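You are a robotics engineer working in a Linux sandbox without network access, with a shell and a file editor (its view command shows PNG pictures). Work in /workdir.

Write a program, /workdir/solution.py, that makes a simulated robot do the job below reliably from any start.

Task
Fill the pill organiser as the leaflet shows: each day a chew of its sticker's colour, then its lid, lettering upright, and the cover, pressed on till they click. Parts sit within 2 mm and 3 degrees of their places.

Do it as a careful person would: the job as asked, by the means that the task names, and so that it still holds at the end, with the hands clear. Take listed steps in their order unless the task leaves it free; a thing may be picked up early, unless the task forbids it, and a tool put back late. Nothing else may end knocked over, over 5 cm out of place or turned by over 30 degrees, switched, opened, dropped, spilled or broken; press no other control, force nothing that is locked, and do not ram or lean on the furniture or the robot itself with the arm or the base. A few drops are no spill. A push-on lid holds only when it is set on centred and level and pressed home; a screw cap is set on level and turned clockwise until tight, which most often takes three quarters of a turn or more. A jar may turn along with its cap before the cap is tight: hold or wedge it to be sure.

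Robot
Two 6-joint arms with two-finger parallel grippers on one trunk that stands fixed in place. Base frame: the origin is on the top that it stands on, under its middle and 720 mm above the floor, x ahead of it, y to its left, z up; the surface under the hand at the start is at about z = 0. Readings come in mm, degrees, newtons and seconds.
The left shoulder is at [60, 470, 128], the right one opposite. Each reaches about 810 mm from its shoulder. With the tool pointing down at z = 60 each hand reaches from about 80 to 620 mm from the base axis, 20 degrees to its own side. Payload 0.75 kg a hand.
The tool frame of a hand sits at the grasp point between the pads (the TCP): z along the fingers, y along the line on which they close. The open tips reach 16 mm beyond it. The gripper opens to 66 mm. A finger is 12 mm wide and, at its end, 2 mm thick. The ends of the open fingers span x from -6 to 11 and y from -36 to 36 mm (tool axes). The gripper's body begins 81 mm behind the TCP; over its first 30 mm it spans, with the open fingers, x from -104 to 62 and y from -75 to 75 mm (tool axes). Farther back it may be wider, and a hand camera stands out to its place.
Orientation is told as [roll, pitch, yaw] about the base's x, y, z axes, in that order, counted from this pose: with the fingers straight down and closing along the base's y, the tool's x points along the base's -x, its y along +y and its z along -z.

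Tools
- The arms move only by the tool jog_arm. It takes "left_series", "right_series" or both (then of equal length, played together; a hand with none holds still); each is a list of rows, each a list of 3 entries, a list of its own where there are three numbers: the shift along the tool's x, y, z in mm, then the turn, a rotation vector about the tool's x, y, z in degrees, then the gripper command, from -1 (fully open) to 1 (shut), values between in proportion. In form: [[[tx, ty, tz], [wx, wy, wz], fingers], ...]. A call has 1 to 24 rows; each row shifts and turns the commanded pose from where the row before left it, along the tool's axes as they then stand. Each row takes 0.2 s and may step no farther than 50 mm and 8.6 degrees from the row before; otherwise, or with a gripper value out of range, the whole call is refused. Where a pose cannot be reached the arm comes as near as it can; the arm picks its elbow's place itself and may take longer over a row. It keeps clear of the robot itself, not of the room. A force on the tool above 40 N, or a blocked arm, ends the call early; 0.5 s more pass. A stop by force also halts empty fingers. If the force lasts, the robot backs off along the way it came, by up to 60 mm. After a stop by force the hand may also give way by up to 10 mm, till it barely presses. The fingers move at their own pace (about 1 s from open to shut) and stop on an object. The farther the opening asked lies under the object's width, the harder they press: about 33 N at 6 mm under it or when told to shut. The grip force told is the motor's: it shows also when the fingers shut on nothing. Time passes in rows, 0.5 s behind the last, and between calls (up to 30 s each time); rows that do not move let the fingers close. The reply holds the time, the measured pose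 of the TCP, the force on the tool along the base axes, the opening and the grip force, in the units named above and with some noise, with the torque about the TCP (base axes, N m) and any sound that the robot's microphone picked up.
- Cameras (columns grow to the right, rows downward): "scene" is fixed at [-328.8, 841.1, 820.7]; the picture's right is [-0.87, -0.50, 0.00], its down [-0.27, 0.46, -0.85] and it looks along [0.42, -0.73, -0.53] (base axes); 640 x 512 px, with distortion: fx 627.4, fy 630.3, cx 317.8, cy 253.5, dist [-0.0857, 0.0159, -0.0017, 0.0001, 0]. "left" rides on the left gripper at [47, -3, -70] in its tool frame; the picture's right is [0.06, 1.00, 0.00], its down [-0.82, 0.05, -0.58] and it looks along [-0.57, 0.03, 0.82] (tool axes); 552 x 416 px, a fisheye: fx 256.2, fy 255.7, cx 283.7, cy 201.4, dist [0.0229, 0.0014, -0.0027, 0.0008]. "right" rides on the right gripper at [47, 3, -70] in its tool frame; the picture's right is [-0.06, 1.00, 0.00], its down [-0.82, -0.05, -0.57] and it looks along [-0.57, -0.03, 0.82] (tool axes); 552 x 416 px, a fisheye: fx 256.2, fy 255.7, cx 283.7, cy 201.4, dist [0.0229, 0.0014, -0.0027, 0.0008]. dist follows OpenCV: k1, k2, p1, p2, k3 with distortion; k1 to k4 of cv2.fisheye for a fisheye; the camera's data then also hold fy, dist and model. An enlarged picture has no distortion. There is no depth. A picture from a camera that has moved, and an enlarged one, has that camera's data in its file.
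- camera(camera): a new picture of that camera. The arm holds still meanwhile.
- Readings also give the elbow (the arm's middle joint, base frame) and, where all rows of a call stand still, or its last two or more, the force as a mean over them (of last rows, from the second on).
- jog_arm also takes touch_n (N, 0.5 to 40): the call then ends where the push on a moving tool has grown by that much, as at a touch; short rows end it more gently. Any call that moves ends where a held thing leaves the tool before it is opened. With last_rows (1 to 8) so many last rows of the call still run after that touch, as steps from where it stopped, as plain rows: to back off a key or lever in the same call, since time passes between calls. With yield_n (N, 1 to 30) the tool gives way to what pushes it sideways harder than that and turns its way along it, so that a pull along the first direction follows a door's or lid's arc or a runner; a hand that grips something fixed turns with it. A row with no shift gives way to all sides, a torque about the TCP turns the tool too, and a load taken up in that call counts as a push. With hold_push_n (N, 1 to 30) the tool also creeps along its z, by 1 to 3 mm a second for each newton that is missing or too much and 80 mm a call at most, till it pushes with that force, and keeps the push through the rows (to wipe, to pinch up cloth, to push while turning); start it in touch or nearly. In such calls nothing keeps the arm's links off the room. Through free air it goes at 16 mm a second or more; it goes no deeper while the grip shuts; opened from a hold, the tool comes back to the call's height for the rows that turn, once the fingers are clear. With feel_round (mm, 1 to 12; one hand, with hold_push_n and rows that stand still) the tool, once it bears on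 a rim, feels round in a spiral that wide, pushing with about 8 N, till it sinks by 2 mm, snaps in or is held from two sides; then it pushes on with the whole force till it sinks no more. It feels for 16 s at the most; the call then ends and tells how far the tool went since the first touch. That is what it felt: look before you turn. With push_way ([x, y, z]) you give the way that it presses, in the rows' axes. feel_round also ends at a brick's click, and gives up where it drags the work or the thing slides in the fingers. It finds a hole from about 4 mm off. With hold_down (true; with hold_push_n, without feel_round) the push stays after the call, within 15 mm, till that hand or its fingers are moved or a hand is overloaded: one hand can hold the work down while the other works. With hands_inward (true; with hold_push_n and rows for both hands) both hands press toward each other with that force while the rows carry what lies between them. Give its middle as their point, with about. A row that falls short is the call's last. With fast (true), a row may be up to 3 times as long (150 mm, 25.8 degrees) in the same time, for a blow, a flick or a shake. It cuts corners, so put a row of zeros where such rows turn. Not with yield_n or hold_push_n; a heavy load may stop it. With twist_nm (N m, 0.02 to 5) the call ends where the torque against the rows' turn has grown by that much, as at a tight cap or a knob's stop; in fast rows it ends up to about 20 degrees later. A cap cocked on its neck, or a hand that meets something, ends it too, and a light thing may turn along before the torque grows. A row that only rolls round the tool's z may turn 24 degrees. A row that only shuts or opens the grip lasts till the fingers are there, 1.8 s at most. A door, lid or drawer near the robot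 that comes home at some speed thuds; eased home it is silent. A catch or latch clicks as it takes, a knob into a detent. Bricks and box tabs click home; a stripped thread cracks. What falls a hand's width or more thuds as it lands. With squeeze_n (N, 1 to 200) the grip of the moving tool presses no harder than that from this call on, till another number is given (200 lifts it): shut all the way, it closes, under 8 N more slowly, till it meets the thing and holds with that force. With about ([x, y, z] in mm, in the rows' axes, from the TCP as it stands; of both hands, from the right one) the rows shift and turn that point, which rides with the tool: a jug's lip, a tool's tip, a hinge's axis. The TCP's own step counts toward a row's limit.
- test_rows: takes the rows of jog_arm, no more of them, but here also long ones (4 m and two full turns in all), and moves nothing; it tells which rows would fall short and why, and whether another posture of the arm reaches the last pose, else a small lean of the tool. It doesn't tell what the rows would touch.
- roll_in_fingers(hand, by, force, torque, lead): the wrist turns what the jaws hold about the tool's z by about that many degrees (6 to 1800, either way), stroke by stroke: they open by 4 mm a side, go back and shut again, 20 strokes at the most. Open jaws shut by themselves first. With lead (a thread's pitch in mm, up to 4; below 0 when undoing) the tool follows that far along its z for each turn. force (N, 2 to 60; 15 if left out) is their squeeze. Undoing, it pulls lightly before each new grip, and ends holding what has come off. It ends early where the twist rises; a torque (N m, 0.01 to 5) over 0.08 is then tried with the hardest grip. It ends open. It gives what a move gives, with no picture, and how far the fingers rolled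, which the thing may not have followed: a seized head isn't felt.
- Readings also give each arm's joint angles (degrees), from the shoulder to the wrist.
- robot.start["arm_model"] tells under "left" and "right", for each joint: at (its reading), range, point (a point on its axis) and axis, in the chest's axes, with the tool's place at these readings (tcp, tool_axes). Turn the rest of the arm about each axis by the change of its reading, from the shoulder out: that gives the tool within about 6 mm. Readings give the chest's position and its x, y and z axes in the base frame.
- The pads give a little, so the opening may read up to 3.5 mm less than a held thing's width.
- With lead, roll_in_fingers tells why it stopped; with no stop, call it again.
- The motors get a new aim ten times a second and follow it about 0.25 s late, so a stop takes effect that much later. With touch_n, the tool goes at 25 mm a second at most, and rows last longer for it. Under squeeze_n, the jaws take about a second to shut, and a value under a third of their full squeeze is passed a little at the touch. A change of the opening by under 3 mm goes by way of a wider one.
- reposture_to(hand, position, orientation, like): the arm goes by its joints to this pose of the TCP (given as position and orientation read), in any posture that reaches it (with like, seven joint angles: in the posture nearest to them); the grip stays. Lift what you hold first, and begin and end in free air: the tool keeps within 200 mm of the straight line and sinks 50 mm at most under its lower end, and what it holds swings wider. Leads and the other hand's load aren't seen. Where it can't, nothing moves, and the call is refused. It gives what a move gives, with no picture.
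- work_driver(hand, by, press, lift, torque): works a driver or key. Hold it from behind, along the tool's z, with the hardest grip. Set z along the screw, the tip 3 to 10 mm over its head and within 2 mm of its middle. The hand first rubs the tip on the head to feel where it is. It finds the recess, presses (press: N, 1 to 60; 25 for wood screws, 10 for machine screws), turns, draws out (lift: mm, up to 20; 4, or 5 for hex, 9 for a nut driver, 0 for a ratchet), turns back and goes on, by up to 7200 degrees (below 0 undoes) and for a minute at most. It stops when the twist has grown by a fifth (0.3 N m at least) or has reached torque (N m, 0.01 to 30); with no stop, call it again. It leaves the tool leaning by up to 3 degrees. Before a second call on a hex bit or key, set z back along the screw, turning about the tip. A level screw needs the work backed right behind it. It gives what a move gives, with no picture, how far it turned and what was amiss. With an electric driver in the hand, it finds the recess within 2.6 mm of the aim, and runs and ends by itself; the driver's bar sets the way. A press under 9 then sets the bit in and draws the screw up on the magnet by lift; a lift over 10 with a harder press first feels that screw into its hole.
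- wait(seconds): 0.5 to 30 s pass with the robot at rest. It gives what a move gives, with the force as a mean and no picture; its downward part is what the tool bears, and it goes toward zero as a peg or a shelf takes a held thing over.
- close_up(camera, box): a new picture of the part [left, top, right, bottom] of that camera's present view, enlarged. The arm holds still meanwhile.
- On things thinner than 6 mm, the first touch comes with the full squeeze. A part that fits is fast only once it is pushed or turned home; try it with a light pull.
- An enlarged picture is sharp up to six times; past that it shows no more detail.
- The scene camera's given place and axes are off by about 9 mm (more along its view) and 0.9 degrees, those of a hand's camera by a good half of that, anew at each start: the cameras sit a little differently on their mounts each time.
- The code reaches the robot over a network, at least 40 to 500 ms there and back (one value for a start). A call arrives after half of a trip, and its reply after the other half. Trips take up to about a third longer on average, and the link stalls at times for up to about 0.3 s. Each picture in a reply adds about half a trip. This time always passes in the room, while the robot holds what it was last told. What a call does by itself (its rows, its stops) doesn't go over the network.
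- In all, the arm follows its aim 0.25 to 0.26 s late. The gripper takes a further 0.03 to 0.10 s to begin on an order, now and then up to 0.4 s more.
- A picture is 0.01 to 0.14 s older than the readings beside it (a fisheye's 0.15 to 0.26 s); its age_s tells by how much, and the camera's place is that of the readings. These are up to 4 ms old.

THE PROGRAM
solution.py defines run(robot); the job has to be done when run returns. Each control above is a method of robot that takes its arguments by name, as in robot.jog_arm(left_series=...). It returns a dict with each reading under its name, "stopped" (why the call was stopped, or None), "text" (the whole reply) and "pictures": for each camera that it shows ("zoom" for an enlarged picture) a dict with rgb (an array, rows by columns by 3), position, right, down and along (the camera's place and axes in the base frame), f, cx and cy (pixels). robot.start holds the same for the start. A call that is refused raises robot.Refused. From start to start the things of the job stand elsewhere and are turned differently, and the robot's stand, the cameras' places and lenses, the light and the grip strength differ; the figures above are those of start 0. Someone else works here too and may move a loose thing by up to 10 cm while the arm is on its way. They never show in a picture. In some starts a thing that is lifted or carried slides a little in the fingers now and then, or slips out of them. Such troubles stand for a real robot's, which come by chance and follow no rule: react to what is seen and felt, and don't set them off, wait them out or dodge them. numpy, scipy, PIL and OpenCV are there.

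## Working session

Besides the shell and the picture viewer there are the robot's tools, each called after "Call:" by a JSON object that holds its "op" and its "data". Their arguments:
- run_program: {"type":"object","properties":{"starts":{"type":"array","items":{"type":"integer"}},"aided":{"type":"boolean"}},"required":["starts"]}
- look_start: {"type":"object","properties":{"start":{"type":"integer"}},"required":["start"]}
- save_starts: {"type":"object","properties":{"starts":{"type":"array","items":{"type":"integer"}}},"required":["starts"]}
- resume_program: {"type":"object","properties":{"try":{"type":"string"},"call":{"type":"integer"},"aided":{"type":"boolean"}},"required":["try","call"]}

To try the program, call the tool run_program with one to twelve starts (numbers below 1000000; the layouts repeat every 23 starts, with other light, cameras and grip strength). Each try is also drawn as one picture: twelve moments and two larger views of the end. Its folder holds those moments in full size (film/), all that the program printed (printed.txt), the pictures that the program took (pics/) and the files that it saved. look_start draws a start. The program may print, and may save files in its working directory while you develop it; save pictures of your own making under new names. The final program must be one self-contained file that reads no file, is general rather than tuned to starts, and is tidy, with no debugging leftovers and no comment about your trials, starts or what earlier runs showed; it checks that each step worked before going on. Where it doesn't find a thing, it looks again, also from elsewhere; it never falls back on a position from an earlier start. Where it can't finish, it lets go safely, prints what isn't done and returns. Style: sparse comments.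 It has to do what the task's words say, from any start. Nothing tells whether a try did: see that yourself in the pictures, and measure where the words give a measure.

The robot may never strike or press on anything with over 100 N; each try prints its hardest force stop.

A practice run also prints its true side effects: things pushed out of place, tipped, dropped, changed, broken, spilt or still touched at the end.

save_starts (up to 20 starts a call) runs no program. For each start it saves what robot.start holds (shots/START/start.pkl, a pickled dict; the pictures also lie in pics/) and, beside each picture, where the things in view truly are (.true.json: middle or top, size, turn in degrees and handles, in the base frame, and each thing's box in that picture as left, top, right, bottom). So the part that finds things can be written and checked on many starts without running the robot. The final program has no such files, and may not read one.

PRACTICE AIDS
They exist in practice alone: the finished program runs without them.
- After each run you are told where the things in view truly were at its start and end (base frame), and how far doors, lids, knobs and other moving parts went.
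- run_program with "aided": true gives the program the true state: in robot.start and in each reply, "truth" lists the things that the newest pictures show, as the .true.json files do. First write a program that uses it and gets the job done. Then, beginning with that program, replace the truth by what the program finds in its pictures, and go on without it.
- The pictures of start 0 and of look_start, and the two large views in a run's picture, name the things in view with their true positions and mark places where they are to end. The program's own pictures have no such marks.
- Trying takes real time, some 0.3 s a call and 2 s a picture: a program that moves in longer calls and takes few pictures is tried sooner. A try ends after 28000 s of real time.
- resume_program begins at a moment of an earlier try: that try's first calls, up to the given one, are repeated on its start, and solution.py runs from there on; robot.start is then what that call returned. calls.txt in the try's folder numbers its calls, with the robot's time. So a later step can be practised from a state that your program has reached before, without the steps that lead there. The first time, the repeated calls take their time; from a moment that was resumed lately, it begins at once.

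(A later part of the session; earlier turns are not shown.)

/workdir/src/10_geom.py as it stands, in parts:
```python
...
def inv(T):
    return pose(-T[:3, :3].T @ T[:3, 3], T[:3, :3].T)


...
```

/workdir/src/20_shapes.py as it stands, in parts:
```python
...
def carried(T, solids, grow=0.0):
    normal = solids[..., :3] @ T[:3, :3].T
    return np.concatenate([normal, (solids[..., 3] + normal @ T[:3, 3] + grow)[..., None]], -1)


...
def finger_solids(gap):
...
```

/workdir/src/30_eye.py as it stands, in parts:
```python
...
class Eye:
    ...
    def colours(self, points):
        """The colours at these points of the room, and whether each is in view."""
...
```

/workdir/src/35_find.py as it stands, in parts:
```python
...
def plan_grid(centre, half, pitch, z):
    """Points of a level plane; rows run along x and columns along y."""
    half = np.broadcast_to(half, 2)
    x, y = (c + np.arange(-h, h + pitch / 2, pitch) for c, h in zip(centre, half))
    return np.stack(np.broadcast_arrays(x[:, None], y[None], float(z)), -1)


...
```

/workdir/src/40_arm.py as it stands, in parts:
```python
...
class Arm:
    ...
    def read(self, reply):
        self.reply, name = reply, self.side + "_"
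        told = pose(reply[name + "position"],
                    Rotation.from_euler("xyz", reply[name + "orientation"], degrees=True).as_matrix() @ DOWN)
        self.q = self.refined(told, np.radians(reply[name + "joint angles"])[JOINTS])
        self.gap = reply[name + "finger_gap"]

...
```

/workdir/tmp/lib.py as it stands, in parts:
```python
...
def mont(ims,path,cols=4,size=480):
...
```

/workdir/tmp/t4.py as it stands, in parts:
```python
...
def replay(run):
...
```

```bash
cd /workdir && cat src/40_arm.py src/50_world.py
```

```text
# ---------------------------------------------------------------- arms

JOINTS = [0, 1, 3, 4, 5, 6]
FRICTION = np.array([0.15, 0.65, 0.3, 0.17, 0.18, 0.22]) * DEG
JUDDER = np.array([0.04, 0.1, 0.12, 0.08, 0.1, 0.12]) * DEG
# What is learnt of an arm: joint offsets, sag of four joints, errors of the camera's mount and of the foot.
ARM_DOUBT = np.r_[np.array([1.2, 1.2, 1.5, 2, 2, 2]) * DEG, [0.002, 0.003, 0.01, 0.01],
                  spread(0.2, 0.4), spread(1.5, 0.15)]


class Arm:
    def __init__(self, robot, side):
        self.robot, self.side = robot, side
        start = robot.start
        model, chest = start["arm_model"][side], pose(start["chest position"], square_up(start["chest axes"]))
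        self.zero = np.radians(model["at"])[JOINTS]
        self.limits = np.radians(model["range"])[JOINTS]
        self.points = apply(chest, model["point"])[JOINTS]
        self.axes = unit(np.array(model["axis"])[JOINTS] @ chest[:3, :3].T)
        self.tool = chest @ pose(model["tcp"], square_up(model["tool_axes"]))
        self.shoulder = self.points[1]
        self.errors = np.zeros(len(ARM_DOUBT))
        self.lag, self.friction = np.zeros(6), FRICTION
        self.opening = 66.0
        self.read(start)
        self.lens = Eye(start["pictures"][side])
        self.mount = self.mount_told = inv(self.chain(self.q)[0]) @ self.lens.place

    def chain(self, q):
        """The tool's pose for these joint angles, and each joint's axis and place."""
        R, t, axes, points = np.eye(3), np.zeros(3), [], []
        for axis, point, angle in zip(self.axes, self.points, q - self.zero):
            axes.append(R @ axis)
            points.append(R @ point + t)
            r = turn(axis * angle)
            t, R = t + R @ (point - r @ point), R @ r
        return pose(t, R) @ self.tool, np.array(axes), np.array(points)

    def true(self, q, errors=None):
        """Where the hand really is when the joints read q."""
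        errors = self.errors if errors is None else errors
        T, axes, points = self.chain(q)
        weights = [(2, 6, points[1:3].mean(0)), (3, 8, points[2:5:2].mean(0)), (5, 10, (points[4] + T[:3, 3]) / 2)]
        load = np.zeros(6)
        for joints, newtons, at in weights:
            arm = at - points[:joints]
            load[:joints] += newtons / 1000 * (arm[:, 0] * axes[:joints, 1] - arm[:, 1] * axes[:joints, 0])
        return step(errors[16:]) @ self.chain(q + errors[:6] + np.r_[0, errors[6:10], 0] * load)[0]

    def jacobian(self, q, point):
        _, axes, points = self.chain(q)
        return np.vstack([np.cross(axes, point - points).T, axes.T])

    def solve(self, target, q, model=None):
        """Joint readings near q that put the hand at the target, or None."""
        q = np.array(q)
        for _ in range(25):
            T = (model or self.true)(q)
            miss = np.r_[target[:3, 3] - T[:3, 3], unstep(target @ inv(T))[3:]]
            if np.abs(miss * [1, 1, 1, 200, 200, 200]).max() < 0.02:
                return q
            change = np.linalg.solve(self.jacobian(q, T[:3, 3]) + 1e-9 * np.eye(6), miss)
            q += change * min(1, 0.35 / np.abs(change).max())
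            q[2] = max(q[2], 0.01)
        return None

    def posture(self, target, elbow=12 * DEG):
        """The elbow-up posture for a pose, or None where it is out of reach."""
        wrist = apply(target, (0, 0, -200)) - self.shoulder
        if np.linalg.norm(wrist) > 625:
            return None
        bend = 2 * np.arccos(min(np.linalg.norm(wrist) / 606, 0.97))
        rise = np.arctan2(wrist[2], np.hypot(*wrist[:2]))
        swing = np.arctan2(wrist[1], wrist[0]) * np.sign(self.axes[0, 2])
        q = np.array([swing, 79 * DEG - rise - bend / 2, bend, 0, np.pi / 2 + rise - bend / 2, 0])
        rest = inv(self.chain(q)[0]) @ target
        q[5] = heading(rest) * np.sign(self.axes[5] @ self.tool[:3, 2])
        q = self.solve(target, q)
        if q is None:
            return None
        q[5] = wrap(q[5])
        inside = (q > self.limits[:, 0] + 4 * DEG).all() and (q < self.limits[:, 1] - 4 * DEG).all()
        return q if inside and q[2] > elbow and abs(q[3]) < 80 * DEG else None

    def read(self, reply):
        self.reply, name = reply, self.side + "_"
        told = pose(reply[name + "position"],
                    Rotation.from_euler("xyz", reply[name + "orientation"], degrees=True).as_matrix() @ DOWN)
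        self.q = self.refined(told, np.radians(reply[name + "joint angles"])[JOINTS])
        self.gap = reply[name + "finger_gap"]

    def refined(self, told, q):
        """Joint angles made finer by the told pose, which has more digits."""
        T = self.chain(q)[0]
        weight = 1 / spread(0.07, 0.04)
        J = self.jacobian(q, T[:3, 3]) * weight[:, None]
        miss = np.r_[told[:3, 3] - T[:3, 3], unstep(told @ inv(T))[3:]] * weight
        return q + np.linalg.solve(J.T @ J + np.eye(6) / (0.3 * DEG) ** 2, J.T @ miss)

    @property
    def hand(self):
        return self.true(self.q)

    def camera(self, q=None, errors=None):
        errors = self.errors if errors is None else errors
        slant = pose(TIP) @ step(errors[10:16]) @ pose(-TIP)
        return self.true(self.q if q is None else q, errors) @ slant @ self.mount

    def rows(self, commands):
        poses = [self.chain(q)[0] for q in [self.q + self.lag] + commands]
        steps = [unstep(inv(a) @ b) for a, b in zip(poses, poses[1:])]
        return [[v[:3].tolist(), np.degrees(v[3:]).tolist(), 1 - self.opening / 33] for v in steps]

    def jog(self, rows, **options):
        reply = self.robot.jog_arm(**{self.side + "_series": rows}, **options)
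        self.read(reply)
        return reply

    def follow(self, path, **options):
        """Plays joint angles; each joint is led by its friction in the way it goes."""
        for first in range(0, len(path), 24):
            start, last, lead, commands = self.q, self.q, self.lag, []
            for q in path[first:first + 24]:
                going = np.abs(q - last) > 0.015 * DEG
                lead, last = np.where(going, np.sign(q - last) * self.friction, lead), np.where(going, q, last)
                commands.append(last + lead)
            flipped = (lead * self.lag < -0.8 * self.friction ** 2) & (np.abs(last - start) < 2 * DEG)
            reply = self.jog(self.rows(commands), **options)
            if reply["stopped"]:
                self.lag = np.zeros(6)
                return reply
            short = np.clip((last - self.q) * np.sign(lead), -0.3 * DEG, 0.3 * DEG)
            slid = (self.q - start) * np.sign(lead) > 0.1 * DEG
            lag = commands[-1] - self.q
            if len(path) == 1:
                self.friction = np.clip(self.friction + 0.15 * short * flipped, 0.4 * FRICTION, 1.6 * FRICTION)
            self.lag = np.where(slid, np.sign(lead) * self.friction, np.clip(lag, -self.friction, self.friction))
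        return reply

    def straight(self, q, target, stride):
        start = self.true(q)
        swing = unstep(inv(start) @ target)[3:]
        count = int(max(np.linalg.norm(target[:3, 3] - start[:3, 3]) / stride, np.linalg.norm(swing) / (6 * DEG))) + 1
        path = []
        for share in np.arange(1, count + 1) / count:
            q = self.solve(pose(start[:3, 3] + share * (target[:3, 3] - start[:3, 3]),
                                start[:3, :3] @ turn(swing * share)), q)
            if q is None:
                raise Trouble(f"the {self.side} arm does not reach")
            path.append(q)
        return path

    def sweep(self, q, goal):
        """A way by the joints, in strides that the rows allow."""
        poses = [self.chain(q + (goal - q) * s)[0] for s in np.linspace(0, 1, 9)]
        steps = np.array([unstep(inv(a) @ b) for a, b in zip(poses, poses[1:])])
        count = int(8 * max(np.linalg.norm(steps[:, :3], axis=1).max() / 36,
                            np.linalg.norm(steps[:, 3:], axis=1).max() / (7.2 * DEG))) + 1
        return [q + (goal - q) * k / count for k in range(1, count + 1)]

    def run(self, path, ease=True):
        if ease:
            before = path[-2] if len(path) > 1 else self.q
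            path = path[:-1] + [before + (path[-1] - before) * share for share in (0.6, 0.87, 0.97, 1)]
        reply = self.follow(path)
        if reply["stopped"]:
            raise Trouble(f"the {self.side} arm was stopped: {reply['stopped']}")

    def move(self, target, stride=20):
        self.run(self.straight(self.q, target, stride))

    def route(self, target, height):
        """Up to the tips' travelling height, across, and down to the target."""
        goal = self.posture(target, 4 * DEG)
        if goal is None:
            raise Trouble(f"the {self.side} arm does not reach")
        start, end = self.ascent(self.q, height), self.ascent(goal, height)
        return start[1:] + self.sweep(start[-1], end[-1]) + end[-2::-1]

    def ascent(self, q, height):
        """Rises; at full stretch the hand also draws in toward the shoulder."""
        path = [q]
        while (lack := height - apply(T := self.true(path[-1]), TIP)[2]) > 1:
            inward = unit(np.r_[(self.shoulder - T[:3, 3])[:2], 0])
            for pull in (0, 6, 12, 20):
                q = self.solve(pose(inward * pull + (0, 0, min(lack, 24))) @ T, path[-1])
                if q is not None and q[2] > min(14 * DEG, path[-1][2] - DEG) and abs(q[2] - path[-1][2]) < 15 * DEG:
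                    break
            else:
                break
            path.append(q)
        return path

    def travel(self, target, height=85):
        self.run(self.route(target, height))

    def settle(self, target, point=TIP, within=0.5, slack=(0.5, 22, 35), tries=8):
        """Nudges the fewest joints that bring the point of the hand to its place in the target pose.

        slack weighs an error in height, a radian of tilt and a radian of yaw against a mm sideways.
        """
        weight = np.r_[1, 1, slack[0], slack[1], slack[1], slack[2]]
        for k in range(tries + 1):
            hand = self.hand
            at = apply(hand, point)
            miss = np.r_[apply(target, point) - at, unstep(target @ inv(hand))[3:]] * weight
            if np.linalg.norm(miss) < within or k == tries:
                return np.linalg.norm(miss)
            J, choices = self.jacobian(self.q, at) * weight[:, None], []
            for used in list(itertools.product((0, 1), repeat=6))[1:]:
                part = J * used
                change = np.linalg.solve(part.T @ part + 3 ** 2 * np.eye(6), part.T @ miss)
                judder = JUDDER * np.where(change * self.lag > 0, 0.7, 1.2) * np.linalg.norm(part, axis=0)
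                choices.append((np.sum((miss - J @ change) ** 2) + np.sum(judder ** 2), change))
            change = min(choices, key=lambda choice: choice[0])[1]
            reach = np.abs(J @ change / weight * [1, 1, 1, 250, 250, 250]).max()
            self.run([self.q + change * min(0.9, 15 / reach)], False)

    def fingers(self, opening, squeeze=None):
        """Works the fingers, with each joint's aim set where friction holds it best."""
        rows = self.rows([self.q])
        self.opening, self.lag = float(np.clip(opening, 0, 66)), np.zeros(6)
        options = {} if squeeze is None else {"squeeze_n": squeeze}
        return self.jog(rows + self.rows([self.q, self.q]), **options)

    def look(self, points=None):
        """A picture from the hand's camera, enlarged to the given points if there are any."""
        if points is None:
            eye = Eye(self.robot.camera(camera=self.side)["pictures"][self.side])
        else:
            at = self.lens.project(apply(inv(self.camera()), points))
            low, high = np.maximum(at.min(0), (60, 0)), np.minimum(at.max(0), self.lens.size - (60, 0))
            half = np.clip((high - low).max() / 2, 45, 150)
            middle = np.clip((low + high) / 2, half, self.lens.size - half)
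            box = [int(v) for v in np.r_[middle - half, middle + half]]
            eye = Eye(self.robot.close_up(camera=self.side, box=box)["pictures"]["zoom"])
        eye.q = self.q = self.refined(eye.place @ inv(self.mount_told), self.q)
        eye.place = self.camera()
        eye.blockers = carried(inv(eye.place) @ self.hand, finger_solids(self.gap), 0.7)
        return eye


# ---------------------------------------------------------------- self-calibration

class Reckoning:
    """Learns both arms' errors and the organiser's place from things seen standing on the table."""

    def __init__(self, arms, organiser):
        self.arms, self.sightings = arms, []
        self.first = np.r_[np.zeros(2 * len(ARM_DOUBT)), organiser[:2, 3], heading(organiser)]
        self.prior = np.diag(1 / np.r_[ARM_DOUBT, ARM_DOUBT, 40, 40, 10 * DEG] ** 2)
        self.state, self.info, self.pull = self.first, self.prior, np.zeros(len(self.first))
        self.solve()

    def own(self, arm):
        return self.arms.index(arm) * len(ARM_DOUBT) + np.arange(len(ARM_DOUBT))

    def solve(self):
        self.cov = np.linalg.inv(self.info)
        self.state = self.first + self.cov @ self.pull
        self.organiser = flat(*self.state[-3:-1], 0, self.state[-1])
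        for arm in self.arms:
            arm.errors = self.state[self.own(arm)]

    def linear(self, arm, q, seen, pivot, loose):
        """How far the sighting is off its place, and how that changes with the state."""
        def miss(state):
            found = arm.camera(q, state[self.own(arm)]) @ seen
            place = flat(*found[:2, 3], 0, heading(found)) if loose else flat(*state[-3:-1], 0, state[-1])
            return unstep(pose(-pivot) @ inv(place) @ found @ pose(pivot))
        now, slope = miss(self.state), np.zeros((6, len(self.state)))
        for k in [*self.own(arm), -3, -2, -1]:
            slope[:, k] = (miss(self.state + 1e-5 * np.eye(len(self.state))[k]) - now) / 1e-5
        return now, slope

    def learn(self, arm, q, fit, loose=False):
        noise = 2.5 * np.linalg.inv(fit.info + np.diag(1 / spread(50, 50) ** 2)) + np.diag(spread(0.45, 0.12) ** 2)
        sighting = (arm, q, fit.pose, fit.pivot, loose), noise
        if self.add(*sighting, gate=5):
            self.sightings.append(sighting)
            self.solve()
            return True
        return False

    def add(self, sighting, noise, gate=np.inf):
        rows = slice(2, 5) if sighting[-1] else slice(0, 6)
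        miss, slope = (a[rows] for a in self.linear(*sighting))
        noise = noise[rows, rows]
        if miss @ np.linalg.solve(noise + slope @ self.cov @ slope.T, miss) > gate ** 2 * len(miss):
            return False
        weighted = np.linalg.solve(noise, slope).T
        self.info = self.info + weighted @ slope
        self.pull = self.pull + weighted @ (slope @ (self.state - self.first) - miss)
        return True

    def rework(self):
        self.info, self.pull = self.prior, 0 * self.pull
        for sighting in self.sightings:
            self.add(*sighting)
        self.solve()

    def doubt(self, arm, q, place, pivot, loose=False):
        """The spread to expect of a thing's pose in the camera."""
        _, slope = self.linear(arm, q, inv(arm.camera(q)) @ place, np.array(pivot, float), loose)
        return np.sqrt(np.diag(slope @ self.cov @ slope.T) + spread(0.7, 0.25) ** 2)
```

```bash
cd /workdir && for f in tmp/lib.py tmp/dev.py tmp/base1.py tmp/e2.py tmp/e3.py tmp/t7.py tmp/t8.py tmp/mk.sh tmp/ov.py; do echo "#### $f"; cat $f; done
```

```text
#### tmp/lib.py
import glob,pickle,json,time,os
exec(compile("\n".join(open(f).read() for f in sorted(glob.glob('/workdir/src/*.py'))),'lib','exec'))
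exec(compile(open('/workdir/tmp/dev.py').read(),'dev','exec'))
class Fake:
    def __init__(s,start): s.start=start
def shot(n): return pickle.load(open(f'/workdir/shots/{n}/start.pkl','rb'))
def mont(ims,path,cols=4,size=480):
    out=[]
    for a in ims:
        k=size/max(a.shape[:2]); a=cv2.resize(np.clip(a,0,255).astype(np.uint8),None,fx=k,fy=k,interpolation=cv2.INTER_AREA)
        if a.ndim==2: a=np.dstack([a]*3)
        out.append(a)
    h=max(a.shape[0] for a in out); w=max(a.shape[1] for a in out)
    out=[np.pad(a,((0,h-a.shape[0]),(0,w-a.shape[1]),(0,0))) for a in out]
    cols=min(cols,len(out))
    while len(out)%cols: out.append(out[0]*0)
    cv2.imwrite(path,np.vstack([np.hstack(out[i:i+cols]) for i in range(0,len(out),cols)])[...,::-1])
#### tmp/dev.py
import pickle,time
np.set_printoptions(precision=2,suppress=True,linewidth=200)
def draw(eye,fits,text='',z=1):
    im=eye.rgb*min(3,200/max(np.percentile(eye.rgb,98),1))
    im=np.ascontiguousarray(cv2.resize(im.clip(0,255).astype(np.uint8),None,fx=z,fy=z,interpolation=cv2.INTER_CUBIC))
    for f in fits:
        if not f.count: continue
        at=(eye.project(apply(f.pose,f.edges[:,:3]))+.5)*z-.5
        for p,a in zip(at,f.agree): cv2.circle(im,(int(p[0]*16),int(p[1]*16)),14,(0,255,0) if a else (255,0,0),-1,cv2.LINE_AA,4)
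    cv2.putText(im,text,(4,16),0,.5,(255,255,0),1,cv2.LINE_AA)
    return im
def vec(T): return unstep(T)/np.r_[1,1,1,DEG,DEG,DEG]
class Rec:
    def __init__(s,robot):
        s.r=robot; s.start=robot.start; s.log=[('start',{},robot.start)]; s.Refused=robot.Refused
    def __getattr__(s,n):
        def f(**k):
            t=time.time()
            r=getattr(s.r,n)(**k); r['_dt']=time.time()-t; s.log.append((n,k,r))
            return r
        return f
    def save(s): pickle.dump(s.log,open('log.pkl','wb'))
#### tmp/base1.py
def view(x,y,z,yaw,pitch): return flat(x,y,z,yaw*DEG)@pose(axes=turn((0,pitch*DEG,0))@DOWN)
V={'right':[(330,-100,200,0,10),(300,-120,150,160,0),(400,-200,250,90,10),(200,-130,250,90,15)],
'left':[(280,10,190,0,10),(270,10,150,-160,0),(370,120,240,-90,10),(170,130,260,-90,15)]}
QUIET=False; N=[0]; U=np.r_[1,1,1,DEG,DEG,DEG]
def show(eye,fits,text=''):
    N[0]+=1; cv2.imwrite(f'o{N[0]:03d}.jpg',draw(eye,fits,text)[...,::-1])
def truth(R,name):
    for n,k,r in R.log[::-1]:
        for t in r.get('truth') or []:
            if t['name']==name: return flat(*t['centre'][:2],t['foot_top_z'][0],t['yaw']*DEG)
def fit_org(W,a,e,blockers=None,wide=2):
    d=W.doubt(a,e.q,W.organiser,(0,0,20)); g=inv(e.place)@W.organiser
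    f=Fit(e,organiser_edges,g,d*wide,min(30,4*np.linalg.norm(d[:2])),(0,0,20),blockers=blockers)
    if d[1]>8:
        fs=[Fit(e,organiser_edges,f.pose@pose((0,y,0)),d*wide,10,(0,0,20)) for y in(-36,0,36)]; f=max(fs,key=lambda f:f.share)
    ok=f.share>.5 and f.count>60 and W.learn(a,e.q,f); e.place=a.camera()
    if not QUIET: print('  org',round(f.share,2),f.count,ok,vec(inv(g)@f.pose)); return f
def calibrate(R,side='right'):
    arms={s:Arm(R,s) for s in('left','right')}; o=truth(R,'pill organiser')
    W=Reckoning(list(arms.values()),flat(*o[:2,3])); a=arms[side]
    if side=='right': arms['left'].travel(view(300,400,250,0,0),200)
    else: arms['right'].travel(view(300,-450,250,0,0),200)
    for k,v in enumerate(V[side]):
        a.travel(view(*v),130)
        if k==0:
            e=a.lens; f=max([Fit(e,lambda _:finger_edges(66),inv(a.mount)@pose((0,0,dz)),spread(5,.2),9,TIP) for dz in(-8,0,8)],key=lambda f:f.share); a.mount=inv(f.pose)
            e=a.look(apply(a.hand,[(4,-45,16),(4,45,16),(4,0,-10)])); f=Fit(e,lambda _:finger_edges(66),inv(a.mount),spread(2,.2),2,TIP,blockers=np.zeros((0,6,4))); print('fing',f.share,vec(a.mount@f.pose)); a.mount=inv(f.pose)
        e=a.look(); fit_org(W,a,e)
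    W.rework()
    for s,n in W.sightings: print(s[0].side,W.linear(*s)[0]/U)
    print(vec(W.organiser),o[:2,3])
    return arms,W,W.organiser@inv(flat(*o[:2,3]))
def corners(x,y,z0,z1): return np.array(list(itertools.product((-x,x),(-y,y),(z0,z1))),float)
def colours(e,T,hx,hy,z):
    g=np.array([(x*hx,y*hy,z) for x in np.linspace(-.8,.8,9) for y in np.linspace(-.8,.8,9)])
    c=sample(e.soft,e.project(apply(T,g))[None])[0]; sat=c.std(1)/(c.mean(1)+5)
    an=np.arange(40)*np.pi/20; ring=np.c_[np.cos(an),np.sin(an),0*an]*(np.hypot(hx,hy)+10)
    return np.median(c[sat>=np.median(sat)],0),np.median(sample(e.soft,e.project(apply(T,ring))[None])[0],0)
def grasp(z,yaw,tilt=0): return flat(0,0,z,yaw*DEG)@pose(axes=turn((0,tilt*DEG,0))@DOWN)@pose(-TIP)
def settle(a,target,point=TIP,within=.4,**k):
    n=len(a.robot.log); first=vec(inv(target@pose(point))@a.hand@pose(point)); m=a.settle(target,point,within,**k)
    print('  settle',first,'->',vec(inv(target@pose(point))@a.hand@pose(point)),round(m,2),'calls',len(a.robot.log)-n)
def tell(a,r,tag=''):
    print('  ',tag,'F',r[a.side+'_contact_force'],'gap',r[a.side+'_finger_gap'],r[a.side+'_grasp_force'],r['stopped'],{k:v for k,v in r.items() if 'sound' in k or 'hear' in k},[l for l in r['text'].split('\n') if not l.startswith(('left','right','chest','clock','truth'))])
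def pick(a,W,where,shape,size,G,opening,squeeze):
    a.opening=opening
    for k in range(3):
        P=where(); a.travel(raised(P@G,35)); a.look()
        if np.abs(where()-P).max()<2: break
    for k in range(2):
        e=a.look(apply(P,corners(size[0]+12,size[1]+12,0,14))); g=inv(e.place)@P
        col,gr=colours(e,g,*size,14); f=Fit(e,shape,g,spread((6,6,2),(.4,.4,6)),10 if k==0 else 3,(0,0,12),e.tint(col,gr))
        Q=e.place@f.pose; print('  part',round(f.share,2),f.count,vec(inv(P)@Q),col,gr); show(e,[f],'pick'); P=levelled(Q)
        if k==0: a.move(raised(P@G,12)); settle(a,raised(P@G,12),within=1.5)
    a.move(raised(P@G,1)); settle(a,P@G,within=.6)
    hand=a.hand; r=a.fingers(0,squeeze); tell(a,r,'grip'); print('  moved in grip',vec(inv(hand)@a.hand))
    assert abs(a.gap-2*size[1])<5
    return inv(a.hand)@P,col,gr
def sight(a,W,grip,shape,solid,size,col,gr,seat,loose=1.):
    e=a.look(np.vstack([apply(a.hand@grip,corners(size[0]+5,size[1]+5,0,14)),apply(W.organiser@levelled(seat),corners(24,40,0,0))]))
    g=inv(e.place)@a.hand@grip
    f=Fit(e,shape,g,spread(1.5*loose,1.5*loose),4,(0,0,12),e.tint(col,gr)); print('  held',round(f.share,2),f.count,vec(inv(g)@f.pose),np.sqrt(np.diag(np.linalg.inv(f.info+1e-6*np.eye(6))))/U)
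    o=fit_org(W,a,e,np.vstack([e.blockers,carried(f.pose,solid,1)])); show(e,[f,o],'held')
    print('  part on seat',vec(inv(o.pose@seat)@f.pose))
    return inv(a.hand)@e.place@f.pose,e.place@o.pose
#### tmp/e2.py
def tr(R,name): print('  truth',[(t['centre'],t['yaw'],t['tilt']) for t in R.log[-1][2]['truth'] if name in t['name'] or 'pill' in t['name']])
def run(robot):
    R=Rec(robot)
    try:
        arms,W,shift=calibrate(R); a=arms['right']
        for day,off in ((4,(0,0)),(5,(1.2,1.2)),(6,(-1,-2))):
            where=lambda:shift@truth(R,DAYS[day].lower()+' lid'); P=where(); print(DAYS[day],vec(P))
            seat=lid_seat(day)
            for yaw in (180,0):
                G=grasp(8,yaw)
                if a.posture(P@G) is not None and a.posture(W.organiser@seat@G) is not None: break
            grip,col,gr=pick(a,W,where,lid_edges,(17,24),G,66,15)
            a.travel(raised(W.organiser@seat,14)@inv(grip))
            point=apply(grip,(0,0,0)); off=pose((*off,0))
            grip,O=sight(a,W,grip,lid_edges,LID,(17,24),col,gr,seat)
            a.move(raised(O@off@seat,8)@inv(grip)); settle(a,raised(O@off@seat,7.5)@inv(grip),point,.45)
            grip,O=sight(a,W,grip,lid_edges,LID,(17,24),col,gr,seat)
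            settle(a,raised(O@off@seat,7.5)@inv(grip),point,.45); print(a.friction/DEG)
            for k in range(5):
                r=a.follow(a.straight(a.q,pose((0,0,-1.5))@a.hand,5))
                tell(a,r,f'push {k} {vec(inv(O@seat)@a.hand@grip)}')
                if r['stopped'] or 'click' in r['text']: break
            sight(a,W,grip,lid_edges,LID,(17,24),col,gr,seat); tr(R,DAYS[day].lower())
            r=a.jog([[[0,0,0],[0,0,0],1]]*3,hold_push_n=15,feel_round=3); tell(a,r,f'feel {vec(inv(O@seat)@a.hand@grip)} {r["clock"]}')
            a.lag=np.zeros(6); sight(a,W,grip,lid_edges,LID,(17,24),col,gr,seat); tr(R,DAYS[day].lower())
            tell(a,a.fingers(58),'open'); a.move(raised(a.hand,30)); e=a.look(apply(O@seat,corners(40,40,0,14))); show(e,[]); tr(R,DAYS[day].lower())
    finally: R.save()
#### tmp/e3.py
V={'right':[(330,-100,200,0,10),(400,-200,250,90,10),(300,-120,150,160,0),(200,-130,250,90,15),(150,-330,270,90,10),(440,-400,270,0,10),(250,-470,270,0,10)],
'left':[(290,20,190,-10,10),(370,120,240,-90,10),(270,10,150,-160,0),(170,130,260,-90,15),(200,330,270,-90,10),(400,280,270,-20,10)]}
HOME={'left':view(300,400,250,0,0),'right':view(300,-450,250,0,0)}
def run(robot):
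    R=Rec(robot); arms={s:Arm(R,s) for s in('left','right')}; o=truth(R,'pill organiser'); rng=np.random.default_rng(int(abs(robot.start['left_position'][0])*10))
    W=Reckoning(list(arms.values()),flat(*o[:2,3]))
    try:
        arms['right'].travel(HOME['right'],200)
        for side in('left','right'):
            a=arms[side]
            e=a.lens; f=max([Fit(e,lambda _:finger_edges(66),inv(a.mount)@pose((0,0,dz)),spread(5,.2),9,TIP) for dz in(-8,0,8)],key=lambda f:f.share); a.mount=inv(f.pose)
            for k,v in enumerate(V[side]):
                a.travel(view(*v),130); e=a.look(); R.log[-1][2]['tag']='survey'
                if k<4: fit_org(W,a,e)
            if side=='left': a.travel(HOME['left'],200)
        W.rework(); shift=W.organiser@inv(flat(*o[:2,3])); a=arms['right']
        for name in list(rng.permutation([d.lower()+' lid' for d in DAYS])[:2])+['organiser cover','chews']:
            if name=='chews': continue
            P=shift@truth(R,name)
            Gs=[P@grasp(8 if 'lid' in name else 14,y+(90 if 'cover' in name else 0),t) for t in(0,15,-15,30,-30) for y in(0,180)]
            Gs=[G for G in Gs if a.posture(raised(G,35)) is not None and 130<G[0,3]<500 and G[0,0]<.8 and G[2,2]<-.8 and G[:2,2]@(G[:2,3]-a.shoulder[:2])>-20]
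            if not Gs: continue
            for h in((110,35) if 'cover' in name else (35,)):
                try: a.travel(raised(Gs[0],h))
                except Trouble as t: print(t); continue
                a.look(); R.log[-1][2]['tag']=name
                a.look(apply(P,corners(34,40,0,14) if 'lid' in name else corners(140,40,0,25))); R.log[-1][2]['tag']=name
        a.travel(HOME['right'],200); a=arms['left']; done=set()
        for t in R.log[-2][2].get('truth',[])+[t for n,k,r in R.log for t in r.get('truth',[])]:
            if 'chew' not in t['name'] or t['name'] in done: continue
            P=shift@flat(*t['centre'][:2],0,t['yaw']*DEG)
            if not(P[0,3]>130 and P[1,3]<250): continue
            G=min([P@grasp(9,y) for y in(0,90,180,270)],key=lambda G:abs(wrap(heading(G@pose(axes=DOWN))+70*DEG)))
            if a.posture(raised(G,35)) is None: continue
            done.add(t['name']); a.travel(raised(G,35)); a.look(); R.log[-1][2]['tag']=t['name']; a.look(apply(P,corners(25,25,0,14))); R.log[-1][2]['tag']=t['name']
    finally: R.save()
QUIET=True
#### tmp/t7.py
exec(open('/workdir/tmp/t4.py').read().split("if __name__")[0])
L=pickle.load(open('tmp/layouts.pkl','rb'))
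def prep(run):
    log,arms,eyes=replay(run); n=int(run.split('start')[1]); things=L[n%23]
    tags=[r.get('tag','survey') for k,_,r in log[1:] if k in('camera','close_up')]
    org=[t for t in things if t['name']=='pill organiser'][0]['centre']
    for a in arms.values():
        f=max([Fit(a.lens,lambda _:finger_edges(66),inv(a.mount)@pose((0,0,dz)),spread(5,.2),9,TIP) for dz in(-8,0,8)],key=lambda f:f.share); a.mount=inv(f.pose)
    W=Reckoning(list(arms.values()),flat(org[0],org[1])); info=[]
    for e,t in zip(eyes,tags):
        e.tag=t; a=e.arm; e.blockers=carried(inv(a.mount),finger_solids(e.gap),.7)
    for e in sorted(eyes,key=lambda e:e.arm.side!='right'):
        a=e.arm
        if e.model is None or e.tag!='survey': continue
        d=W.doubt(a,e.q,W.organiser,(0,0,20)); g=inv(a.camera(e.q))@W.organiser
        f=Fit(e,organiser_edges,g,d*2,min(30,4*np.linalg.norm(d[:2])),(0,0,20))
        if d[1]>8:
            fs=[Fit(e,organiser_edges,f.pose@pose((0,y,0)),d*2,10,(0,0,20)) for y in(-36,0,36)]; f=max(fs,key=lambda f:f.score); info.append([int(x.score) for x in fs])
        ok=f.share>.6 and f.count>150 and W.learn(a,e.q,f); info.append(round(float(f.share),2) if ok else 'x'); e.org=f if ok else None
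    W.rework()
    for e in eyes: e.place=e.arm.camera(e.q)
    shift=W.organiser@inv(flat(*org[:2]))
    return arms,eyes,W,things,shift,info
RUNS=[d.split('/')[1] for d in sorted(glob.glob('runs/013_*/log.pkl'))]+['009_start0','009_start5']
if __name__=='__main__':
  S={}
  for run in RUNS:
    arms,eyes,W,things,shift,info=prep(run); print(run,vec(shift)[[0,1,5]],info)
    white={}
    for e in eyes:
        if getattr(e,'org',None) is not None:
            P=np.array([(-19.5,y,16) for y in np.linspace(-125,125,40)]+[(-37.5,y,16) for y in np.linspace(-125,125,40)]); X=apply(e.org.pose,P); X=X[e.shows(X)&~hidden(X,np.zeros(3),np.vstack([e.blockers,carried(e.org.pose,ORGANISER,-.5)]))]
            if len(X)>10: white.setdefault(e.arm.side,[]).append(np.median(sample(e.soft,e.project(X)[None])[0],0))
    white={k:np.median(unit(np.array(v)),0)*3**.5 for k,v in white.items()}; print('  ',white)
    for e in eyes:
        if e.tag!='survey' or e.model is None: continue
        for t in things:
            if t['name'] in('pill organiser','leaflet','price ticket','lane divider'): continue
            T=inv(e.place)@shift@flat(*t['centre'][:2],0,t['yaw']*DEG); hx,hy,z=np.array(t['size'])/[2,2,1]
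            for name,g in((t['name'],np.array([(x*hx,y*hy,z-1) for x in np.linspace(-.8,.8,7) for y in np.linspace(-.8,.8,7)])),('table',np.array([(x*(hx+14),y*(hy+14),0) for x in(-1,0,1) for y in(-1,0,1) if x or y]))):
                X=apply(T,g)
                if not e.shows(X,10).all() or hidden(X,np.zeros(3),e.blockers).any() or np.linalg.norm(X[0])>480: continue
                c=sample(e.soft,e.project(X)[None])[0]/white[e.arm.side]
                if name!='table' and 'cover' not in name: sat=(c.max(1)-c.min(1))/(c.max(1)+8); c=c[sat>=np.percentile(sat,60)]
                S.setdefault(name,[]).append(np.median(c,0))
  im=np.full((900,900,3),255,np.uint8)
  for k,v in S.items():
    v=np.array(v); hsv=cv2.cvtColor((v[None]/255).astype(np.float32),cv2.COLOR_RGB2HSV)[0]; h0=np.degrees(np.angle(np.exp(1j*np.radians(hsv[:,0])).mean())); h=h0+wrap(hsv[:,0]-h0,360)
    print(f'{k:16s}',len(v),'hue',np.percentile(h,[2,10,50,90,98]).round(),'sat',np.percentile(hsv[:,1],[2,10,50,90,98]),'rgb',np.median(v,0).round())
    for c,(H,Sa,_) in zip(v,hsv): cv2.circle(im,(int(450+430*Sa*np.cos(H*DEG)),int(450-430*Sa*np.sin(H*DEG))),3 if 'lid' in k or k=='table' else 5,(np.median(v,0)[::-1]*1.3).clip(0,255).tolist(),-1 if 'chew' not in k else 1)
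  cv2.imwrite('tmp/a.png',im)
#### tmp/t8.py
exec(open('/workdir/tmp/t7.py').read().split("if __name__")[0])
import sys
def balanced(run):
    arms,eyes,W,things,shift,info=prep(run); white={}
    for e in eyes:
        if getattr(e,'org',None) is not None:
            c,s=e.colours(apply(W.organiser,patch((-38,-21),(-125,125),16,30))); c=c[s]
            if len(c)>100: white.setdefault(e.arm.side,[]).append(np.median(c[c.min(1)>np.percentile(c.min(1),60)],0))
    white={k:np.median(unit(np.array(v)),0)*3**.5 for k,v in white.items()}
    for e in eyes: w=white[e.arm.side].astype(np.float32); e.rgb=e.rgb/w; e.soft=e.soft/w
    return arms,eyes,W,things,shift
if __name__=='__main__':
  ims=[]
  for run in RUNS:
    arms,eyes,W,things,shift=balanced(run); sv=[e for e in eyes if e.tag=='survey' and e.model]
    t=time.time(); g=[[(vec(inv(W.organiser)@p)[[0,1,5]]).round() for p in organiser_guesses(e)][:2] for e in (sv[6],sv[0])]; print(run,g,round(time.time()-t,1))
    hits={i:[] for i in range(len(things))}; false=[]; t=time.time(); flips=0
    for e in sv:
        for p in spot_parts(e):
            P=inv(shift)@p.place; d=[np.hypot(*(P[:2,3]-x['centre'][:2])) for x in things]; i=int(np.argmin(d)); nm={'pink':'calcium','brown':'iron','green':'zinc'}.get(p.name,p.name.lower())
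            if d[i]<12 and things[i]['name']==nm+' '+p.kind.name:
                dy=abs(wrap(heading(P)/DEG-things[i]['yaw'],360/p.kind.turns)); hits[i].append((d[i],p.weight,dy))
            else: false.append((p.name,P[:2,3].round().tolist(),round(p.weight,2)))
    h=[np.array(v) for v in hits.values() if v]
    print('  n',[len(hits[i]) for i,x in enumerate(things) if 'chew' in x['name'] or 'lid' in x['name']],'err',np.array([v[v[:,1].argmax(),0] for v in h]).max().round(1),'yaw',[int(v[v[:,1].argmax(),2]) for v in h],'w',min(v[:,1].sum() for v in h).round(2),round(time.time()-t,1)); print('  false',false)
    t=time.time(); c=[x for x in things if 'cover' in x['name']][0]; C=shift@flat(*c['centre'][:2],0,(c['yaw']+90)*DEG)
    print('  cover',[(vec(inv(C)@p.place)[[0,1,5]].round(),round(p.weight,3)) for p in spot_cover(sv,W.organiser)],round(time.time()-t,1))
    grid=plan_grid((300,-50),(400,650),4,0); free=np.zeros(grid.shape[:2])
    for e in sv: rgb,s=e.colours(grid); free+=s&bare(rgb,ground_chroma(e))
    ims.append((free[::-1,::-1]>0)*100+free[::-1,::-1]*20)
  mont(ims,'tmp/a.png',3,560)
#### tmp/mk.sh
#!/bin/bash
# usage: mk.sh experiment.py  -> solution.py
cd /workdir; for f in src/*.py; do cat $f; done > solution.py; cat tmp/dev.py "$@" >> solution.py; python3 -m py_compile solution.py
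#### tmp/ov.py
exec(open('/workdir/tmp/lib.py').read())
import sys
fs=sorted(glob.glob(f'runs/{sys.argv[1]}/o*.jpg')); a=int(sys.argv[2]) if len(sys.argv)>2 else 0; b=int(sys.argv[3]) if len(sys.argv)>3 else a+12
print(len(fs)); mont([cv2.imread(f)[...,::-1] for f in fs[a:b]],'tmp/a.png',4 if b-a>6 else 3,480 if b-a>6 else 552)
```

```bash
cd /workdir && cat tmp/t4.py && sed -i '1s/.*/exec(open("\/workdir\/tmp\/t7.py").read().split("\\nif __name__")[0])/' tmp/t8.py && head -1 tmp/t8.py && time python3 tmp/t8.py
```

```text
exec(open('/workdir/tmp/lib.py').read())
import sys
def replay(run):
    log=pickle.load(open(f'runs/{run}/log.pkl','rb')); arms={s:Arm(Fake(log[0][2]),s) for s in('left','right')}
    out=[]
    for n,k,r in log[1:]:
        if n=='jog_arm':
            for a in arms.values(): a.read(r)
        elif n in('camera','close_up') and k['camera']!='scene':
            a=arms[k['camera']]; e=Eye(list(r['pictures'].values())[0]); e.q=a.refined(e.place@inv(a.mount_told),a.q); e.arm=a; e.gap=a.gap; e.truth=r.get('truth'); out.append(e)
    return log,arms,out
if __name__=='__main__':
  for run in sys.argv[1:]:
    log,arms,eyes=replay(run); print(type(log[0][2]['truth']))
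    tr=log[0][2]['truth']; tr=tr['things'] if isinstance(tr,dict) else tr
    org=[t for t in tr if t['name']=='pill organiser'][0]['centre']
    for e in eyes:
        if e.model is None:
            a=e.arm; fits=[Fit(e,lambda _:finger_edges(e.gap),inv(a.mount)@pose((0,0,dz)),spread(5,.2),9,TIP) for dz in(-8,0,8)]
            f=max(fits,key=lambda f:f.share); print(a.side,f.share,vec(a.mount@f.pose)); a.mount=inv(f.pose)
    W=Reckoning(list(arms.values()),flat(org[0],org[1])); ims=[]
    for e in eyes:
        if e.model is None: continue
        a=e.arm; e.blockers=carried(inv(a.mount),finger_solids(e.gap),.7); t=time.time()
        d=W.doubt(a,e.q,W.organiser,(0,0,20)); g=inv(a.camera(e.q))@W.organiser
        f=Fit(e,organiser_edges,g,d,min(30,3*np.linalg.norm(d[:2])),(0,0,20))
        ok=f.share>.5 and f.count>150 and W.learn(a,e.q,f)
        print(a.side,d/np.r_[1,1,1,DEG,DEG,DEG],round(f.share,2),f.count,ok,vec(inv(g)@f.pose),vec(W.organiser)[[0,1,5]],round(time.time()-t,2)); ims.append(draw(e,[f]))
    W.rework(); print(vec(W.organiser),org)
    for s,n in W.sightings: print(s[0].side,W.linear(*s)[0]/np.r_[1,1,1,DEG,DEG,DEG])
    print((W.state[:44].reshape(2,22)/ARM_DOUBT))
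    mont(ims,'tmp/a.png',4,480)
exec(open("/workdir/tmp/t7.py").read().split("\nif __name__")[0])
013_start1 [[array([257., -57., 175.]), array([259.,   6., 175.])], [array([263., 101., 175.]), array([261.,  59., 175.])]] 1.5
  n [4, 3, 9, 6, 9, 5, 6, 3, 8, 2, 3, 6, 3, 1] err 1.9 yaw [6, 9, 1, 2, 1, 7, 0, 0, 0, 0, 0, 0, 0, 1] w 0.45 4.5
  false [('Saturday', [265.0, -357.0], np.float64(0.07))]
  cover [(array([-2.,  5., -2.]), np.float32(0.195)), (array([-25., 593.,  97.]), np.float32(0.054))] 6.1
013_start12 [[array([-1., -6.,  0.]), array([257., -35.,   5.])], [array([250.,  27.,   5.]), array([244.,  69.,   5.])]] 1.5
  n [4, 10, 4, 9, 5, 6, 8, 4, 1, 1, 2, 2, 4, 4] err 3.9 yaw [1, 4, 2, 0, 4, 0, 3, 0, 1, 2, 0, 1, 0, 0] w 0.1 4.6
  false [('Thursday', [194.0, -349.0], np.float64(0.06)), ('Tuesday', [229.0, 296.0], np.float64(0.07)), ('Tuesday', [-73.0, 199.0], np.float64(0.02))]
  cover [(array([-5., -0.,  0.]), np.float32(0.236)), (array([  -8., -120.,  162.]), np.float32(0.078))] 6.2
013_start2 [[array([-44.,  -6.,  -1.]), array([ 1., -6., -1.])], [array([-44.,  14.,  -1.]), array([-43.,  56.,  -1.])]] 1.4
  n [9, 9, 6, 4, 10, 0, 8, 5, 3, 5, 4, 6] err 1.5 yaw [2, 5, 0, 6, 0, 5, 0, 0, 0, 0, 0] w 1.44 4.4
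  false [('Friday', [121.0, -290.0], np.float64(0.1)), ('Wednesday', [665.0, 77.0], np.float64(0.04)), ('Sunday', [90.0, -168.0], np.float64(0.21)), ('Friday', [121.0, -286.0], np.float64(0.27)), ('Sunday', [90.0, -169.0], np.float64(0.7)), ('Tuesday', [232.0, 335.0], np.float64(0.08)), ('Sunday', [90.0, -168.0], np.float64(0.42)), ('Friday', [120.0, -286.0], np.float64(0.67)), ('Friday', [121.0, -287.0], np.float64(0.42))]
  cover [(array([0., 6., 0.]), np.float32(0.189)), (array([-76., 529.,  96.]), np.float32(0.067))] 6.0
013_start21 [[array([-0.,  6.,  0.]), array([ -0., -36.,   0.])], [array([279.,  12.,   5.]), array([-0.,  6.,  0.])]] 1.4
  n [2, 5, 8, 7, 4, 6, 1, 3, 4, 7, 6, 6, 6, 1] err 3.3 yaw [7, 6, 1, 4, 2, 0, 41, 0, 0, 0, 0, 0, 0, 179] w 0.05 4.3
  false [('Tuesday', [29.0, -22.0], np.float64(0.16)), ('Tuesday', [180.0, 335.0], np.float64(0.08)), ('pink', [30.0, 174.0], np.float64(0.06))]
  cover [(array([ -3.,  -2., 179.]), np.float32(0.202)), (array([-207., -210.,  122.]), np.float32(0.06))] 6.2
013_start3 [[array([-45.,  -1.,   0.]), array([ 0., -7.,  0.])], [array([255.,  14.,   0.]), array([-42., 133.,   0.])]] 1.4
  n [4, 10, 10, 7, 6, 3, 8, 3, 3, 6, 6, 3, 3, 7] err 2.0 yaw [2, 5, 0, 0, 0, 1, 1, 0, 1, 0, 0, 0, 1, 1] w 0.92 4.5
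  false [('Tuesday', [230.0, 281.0], np.float64(0.06)), ('green', [195.0, 178.0], np.float64(0.06))]
  cover [(array([ -4.,   2., 179.]), np.float32(0.206)), (array([-117.,  534.,  110.]), np.float32(0.065))] 6.0
013_start4 [[array([-46.,  -1.,  -0.]), array([-46., -43.,  -0.])], [array([273.,  45.,  -0.]), array([270.,  97.,   5.])]] 1.4
  n [4, 6, 4, 6, 3, 7, 6, 3, 1, 4, 3, 8, 6, 6] err 1.0 yaw [2, 5, 1, 5, 0, 1, 1, 0, 0, 0, 1, 0, 0, 0] w 0.47 4.6
  false [('Friday', [658.0, -19.0], np.float64(0.04)), ('Wednesday', [669.0, 60.0], np.float64(0.05))]
  cover [(array([-1., -1., -0.]), np.float32(0.183)), (array([-26., 501.,  84.]), np.float32(0.085))] 6.1
013_start8 [[array([-46.,   4.,   0.]), array([-1., -8.,  0.])], [array([0., 6., 0.]), array([267.,  -7.,   5.])]] 1.4
  n [7, 9, 7, 5, 4, 5, 4, 3, 3, 3, 4, 6, 8, 5] err 1.7 yaw [0, 0, 3, 5, 11, 5, 1, 0, 0, 0, 0, 0, 0, 0] w 1.0 4.5
  false [('Tuesday', [230.0, 341.0], np.float64(0.08))]
  cover [(array([-5.,  0.,  1.]), np.float32(0.199)), (array([-25., 452.,  79.]), np.float32(0.105))] 6.3
009_start0 [[array([-46.,   2.,  -0.]), array([-45.,  44.,  -0.])], [array([-43.,  -3.,  -0.]), array([-43.,  39.,  -0.])]] 1.4
  n [8, 6, 6, 7, 3, 9, 4, 5, 4, 3, 6, 4, 1, 9] err 3.7 yaw [2, 9, 1, 3, 0, 1, 6, 1, 0, 0, 0, 0, 0, 0] w 0.71 4.4
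  false [('Wednesday', [568.0, -333.0], np.float64(0.06)), ('brown', [230.0, 278.0], np.float64(0.06))]
  cover [(array([-3., -5., -0.]), np.float32(0.192)), (array([ 20., 481.,  90.]), np.float32(0.071))] 6.0
009_start5 [[array([-45.,  -3.,   0.]), array([ -0., -17.,   0.])], [array([270., 115.,   0.]), array([270.,  73.,   0.])]] 1.4
  n [10, 6, 7, 4, 6, 10, 7, 3, 2, 5, 5, 3, 3, 4] err 1.7 yaw [1, 0, 3, 0, 2, 4, 1, 1, 0, 1, 0, 1, 0, 0] w 0.85 4.1
  false [('Tuesday', [228.0, 245.0], np.float64(0.07))]
  cover [(array([ -6.,  -4., 179.]), np.float32(0.195)), (array([-202., -519.,  -91.]), np.float32(0.086))] 5.7
real	2m4.095s
user	2m40.733s
sys	0m4.430s
```

```bash
cd /workdir && cat > tmp/t9.py <<'E'
exec(open('/workdir/tmp/t4.py').read().split("\nif __name__")[0])
ims=[]
for run in ['013_start1','013_start12','013_start2','013_start8']:
    log,arms,eyes=replay(run)
    for e in (eyes[6],eyes[0]):
        e.blockers=carried(inv(e.arm.mount),finger_solids(e.gap),.7)
        rgb,s=e.colours(plan_grid((330,-70),(300,330),1.5,18)); ims.append((rgb*s[...,None])[::-1,::-1])
mont(ims,'tmp/a.png',4,440)
E
python3 tmp/t9.py
```

```text
(no output)
```

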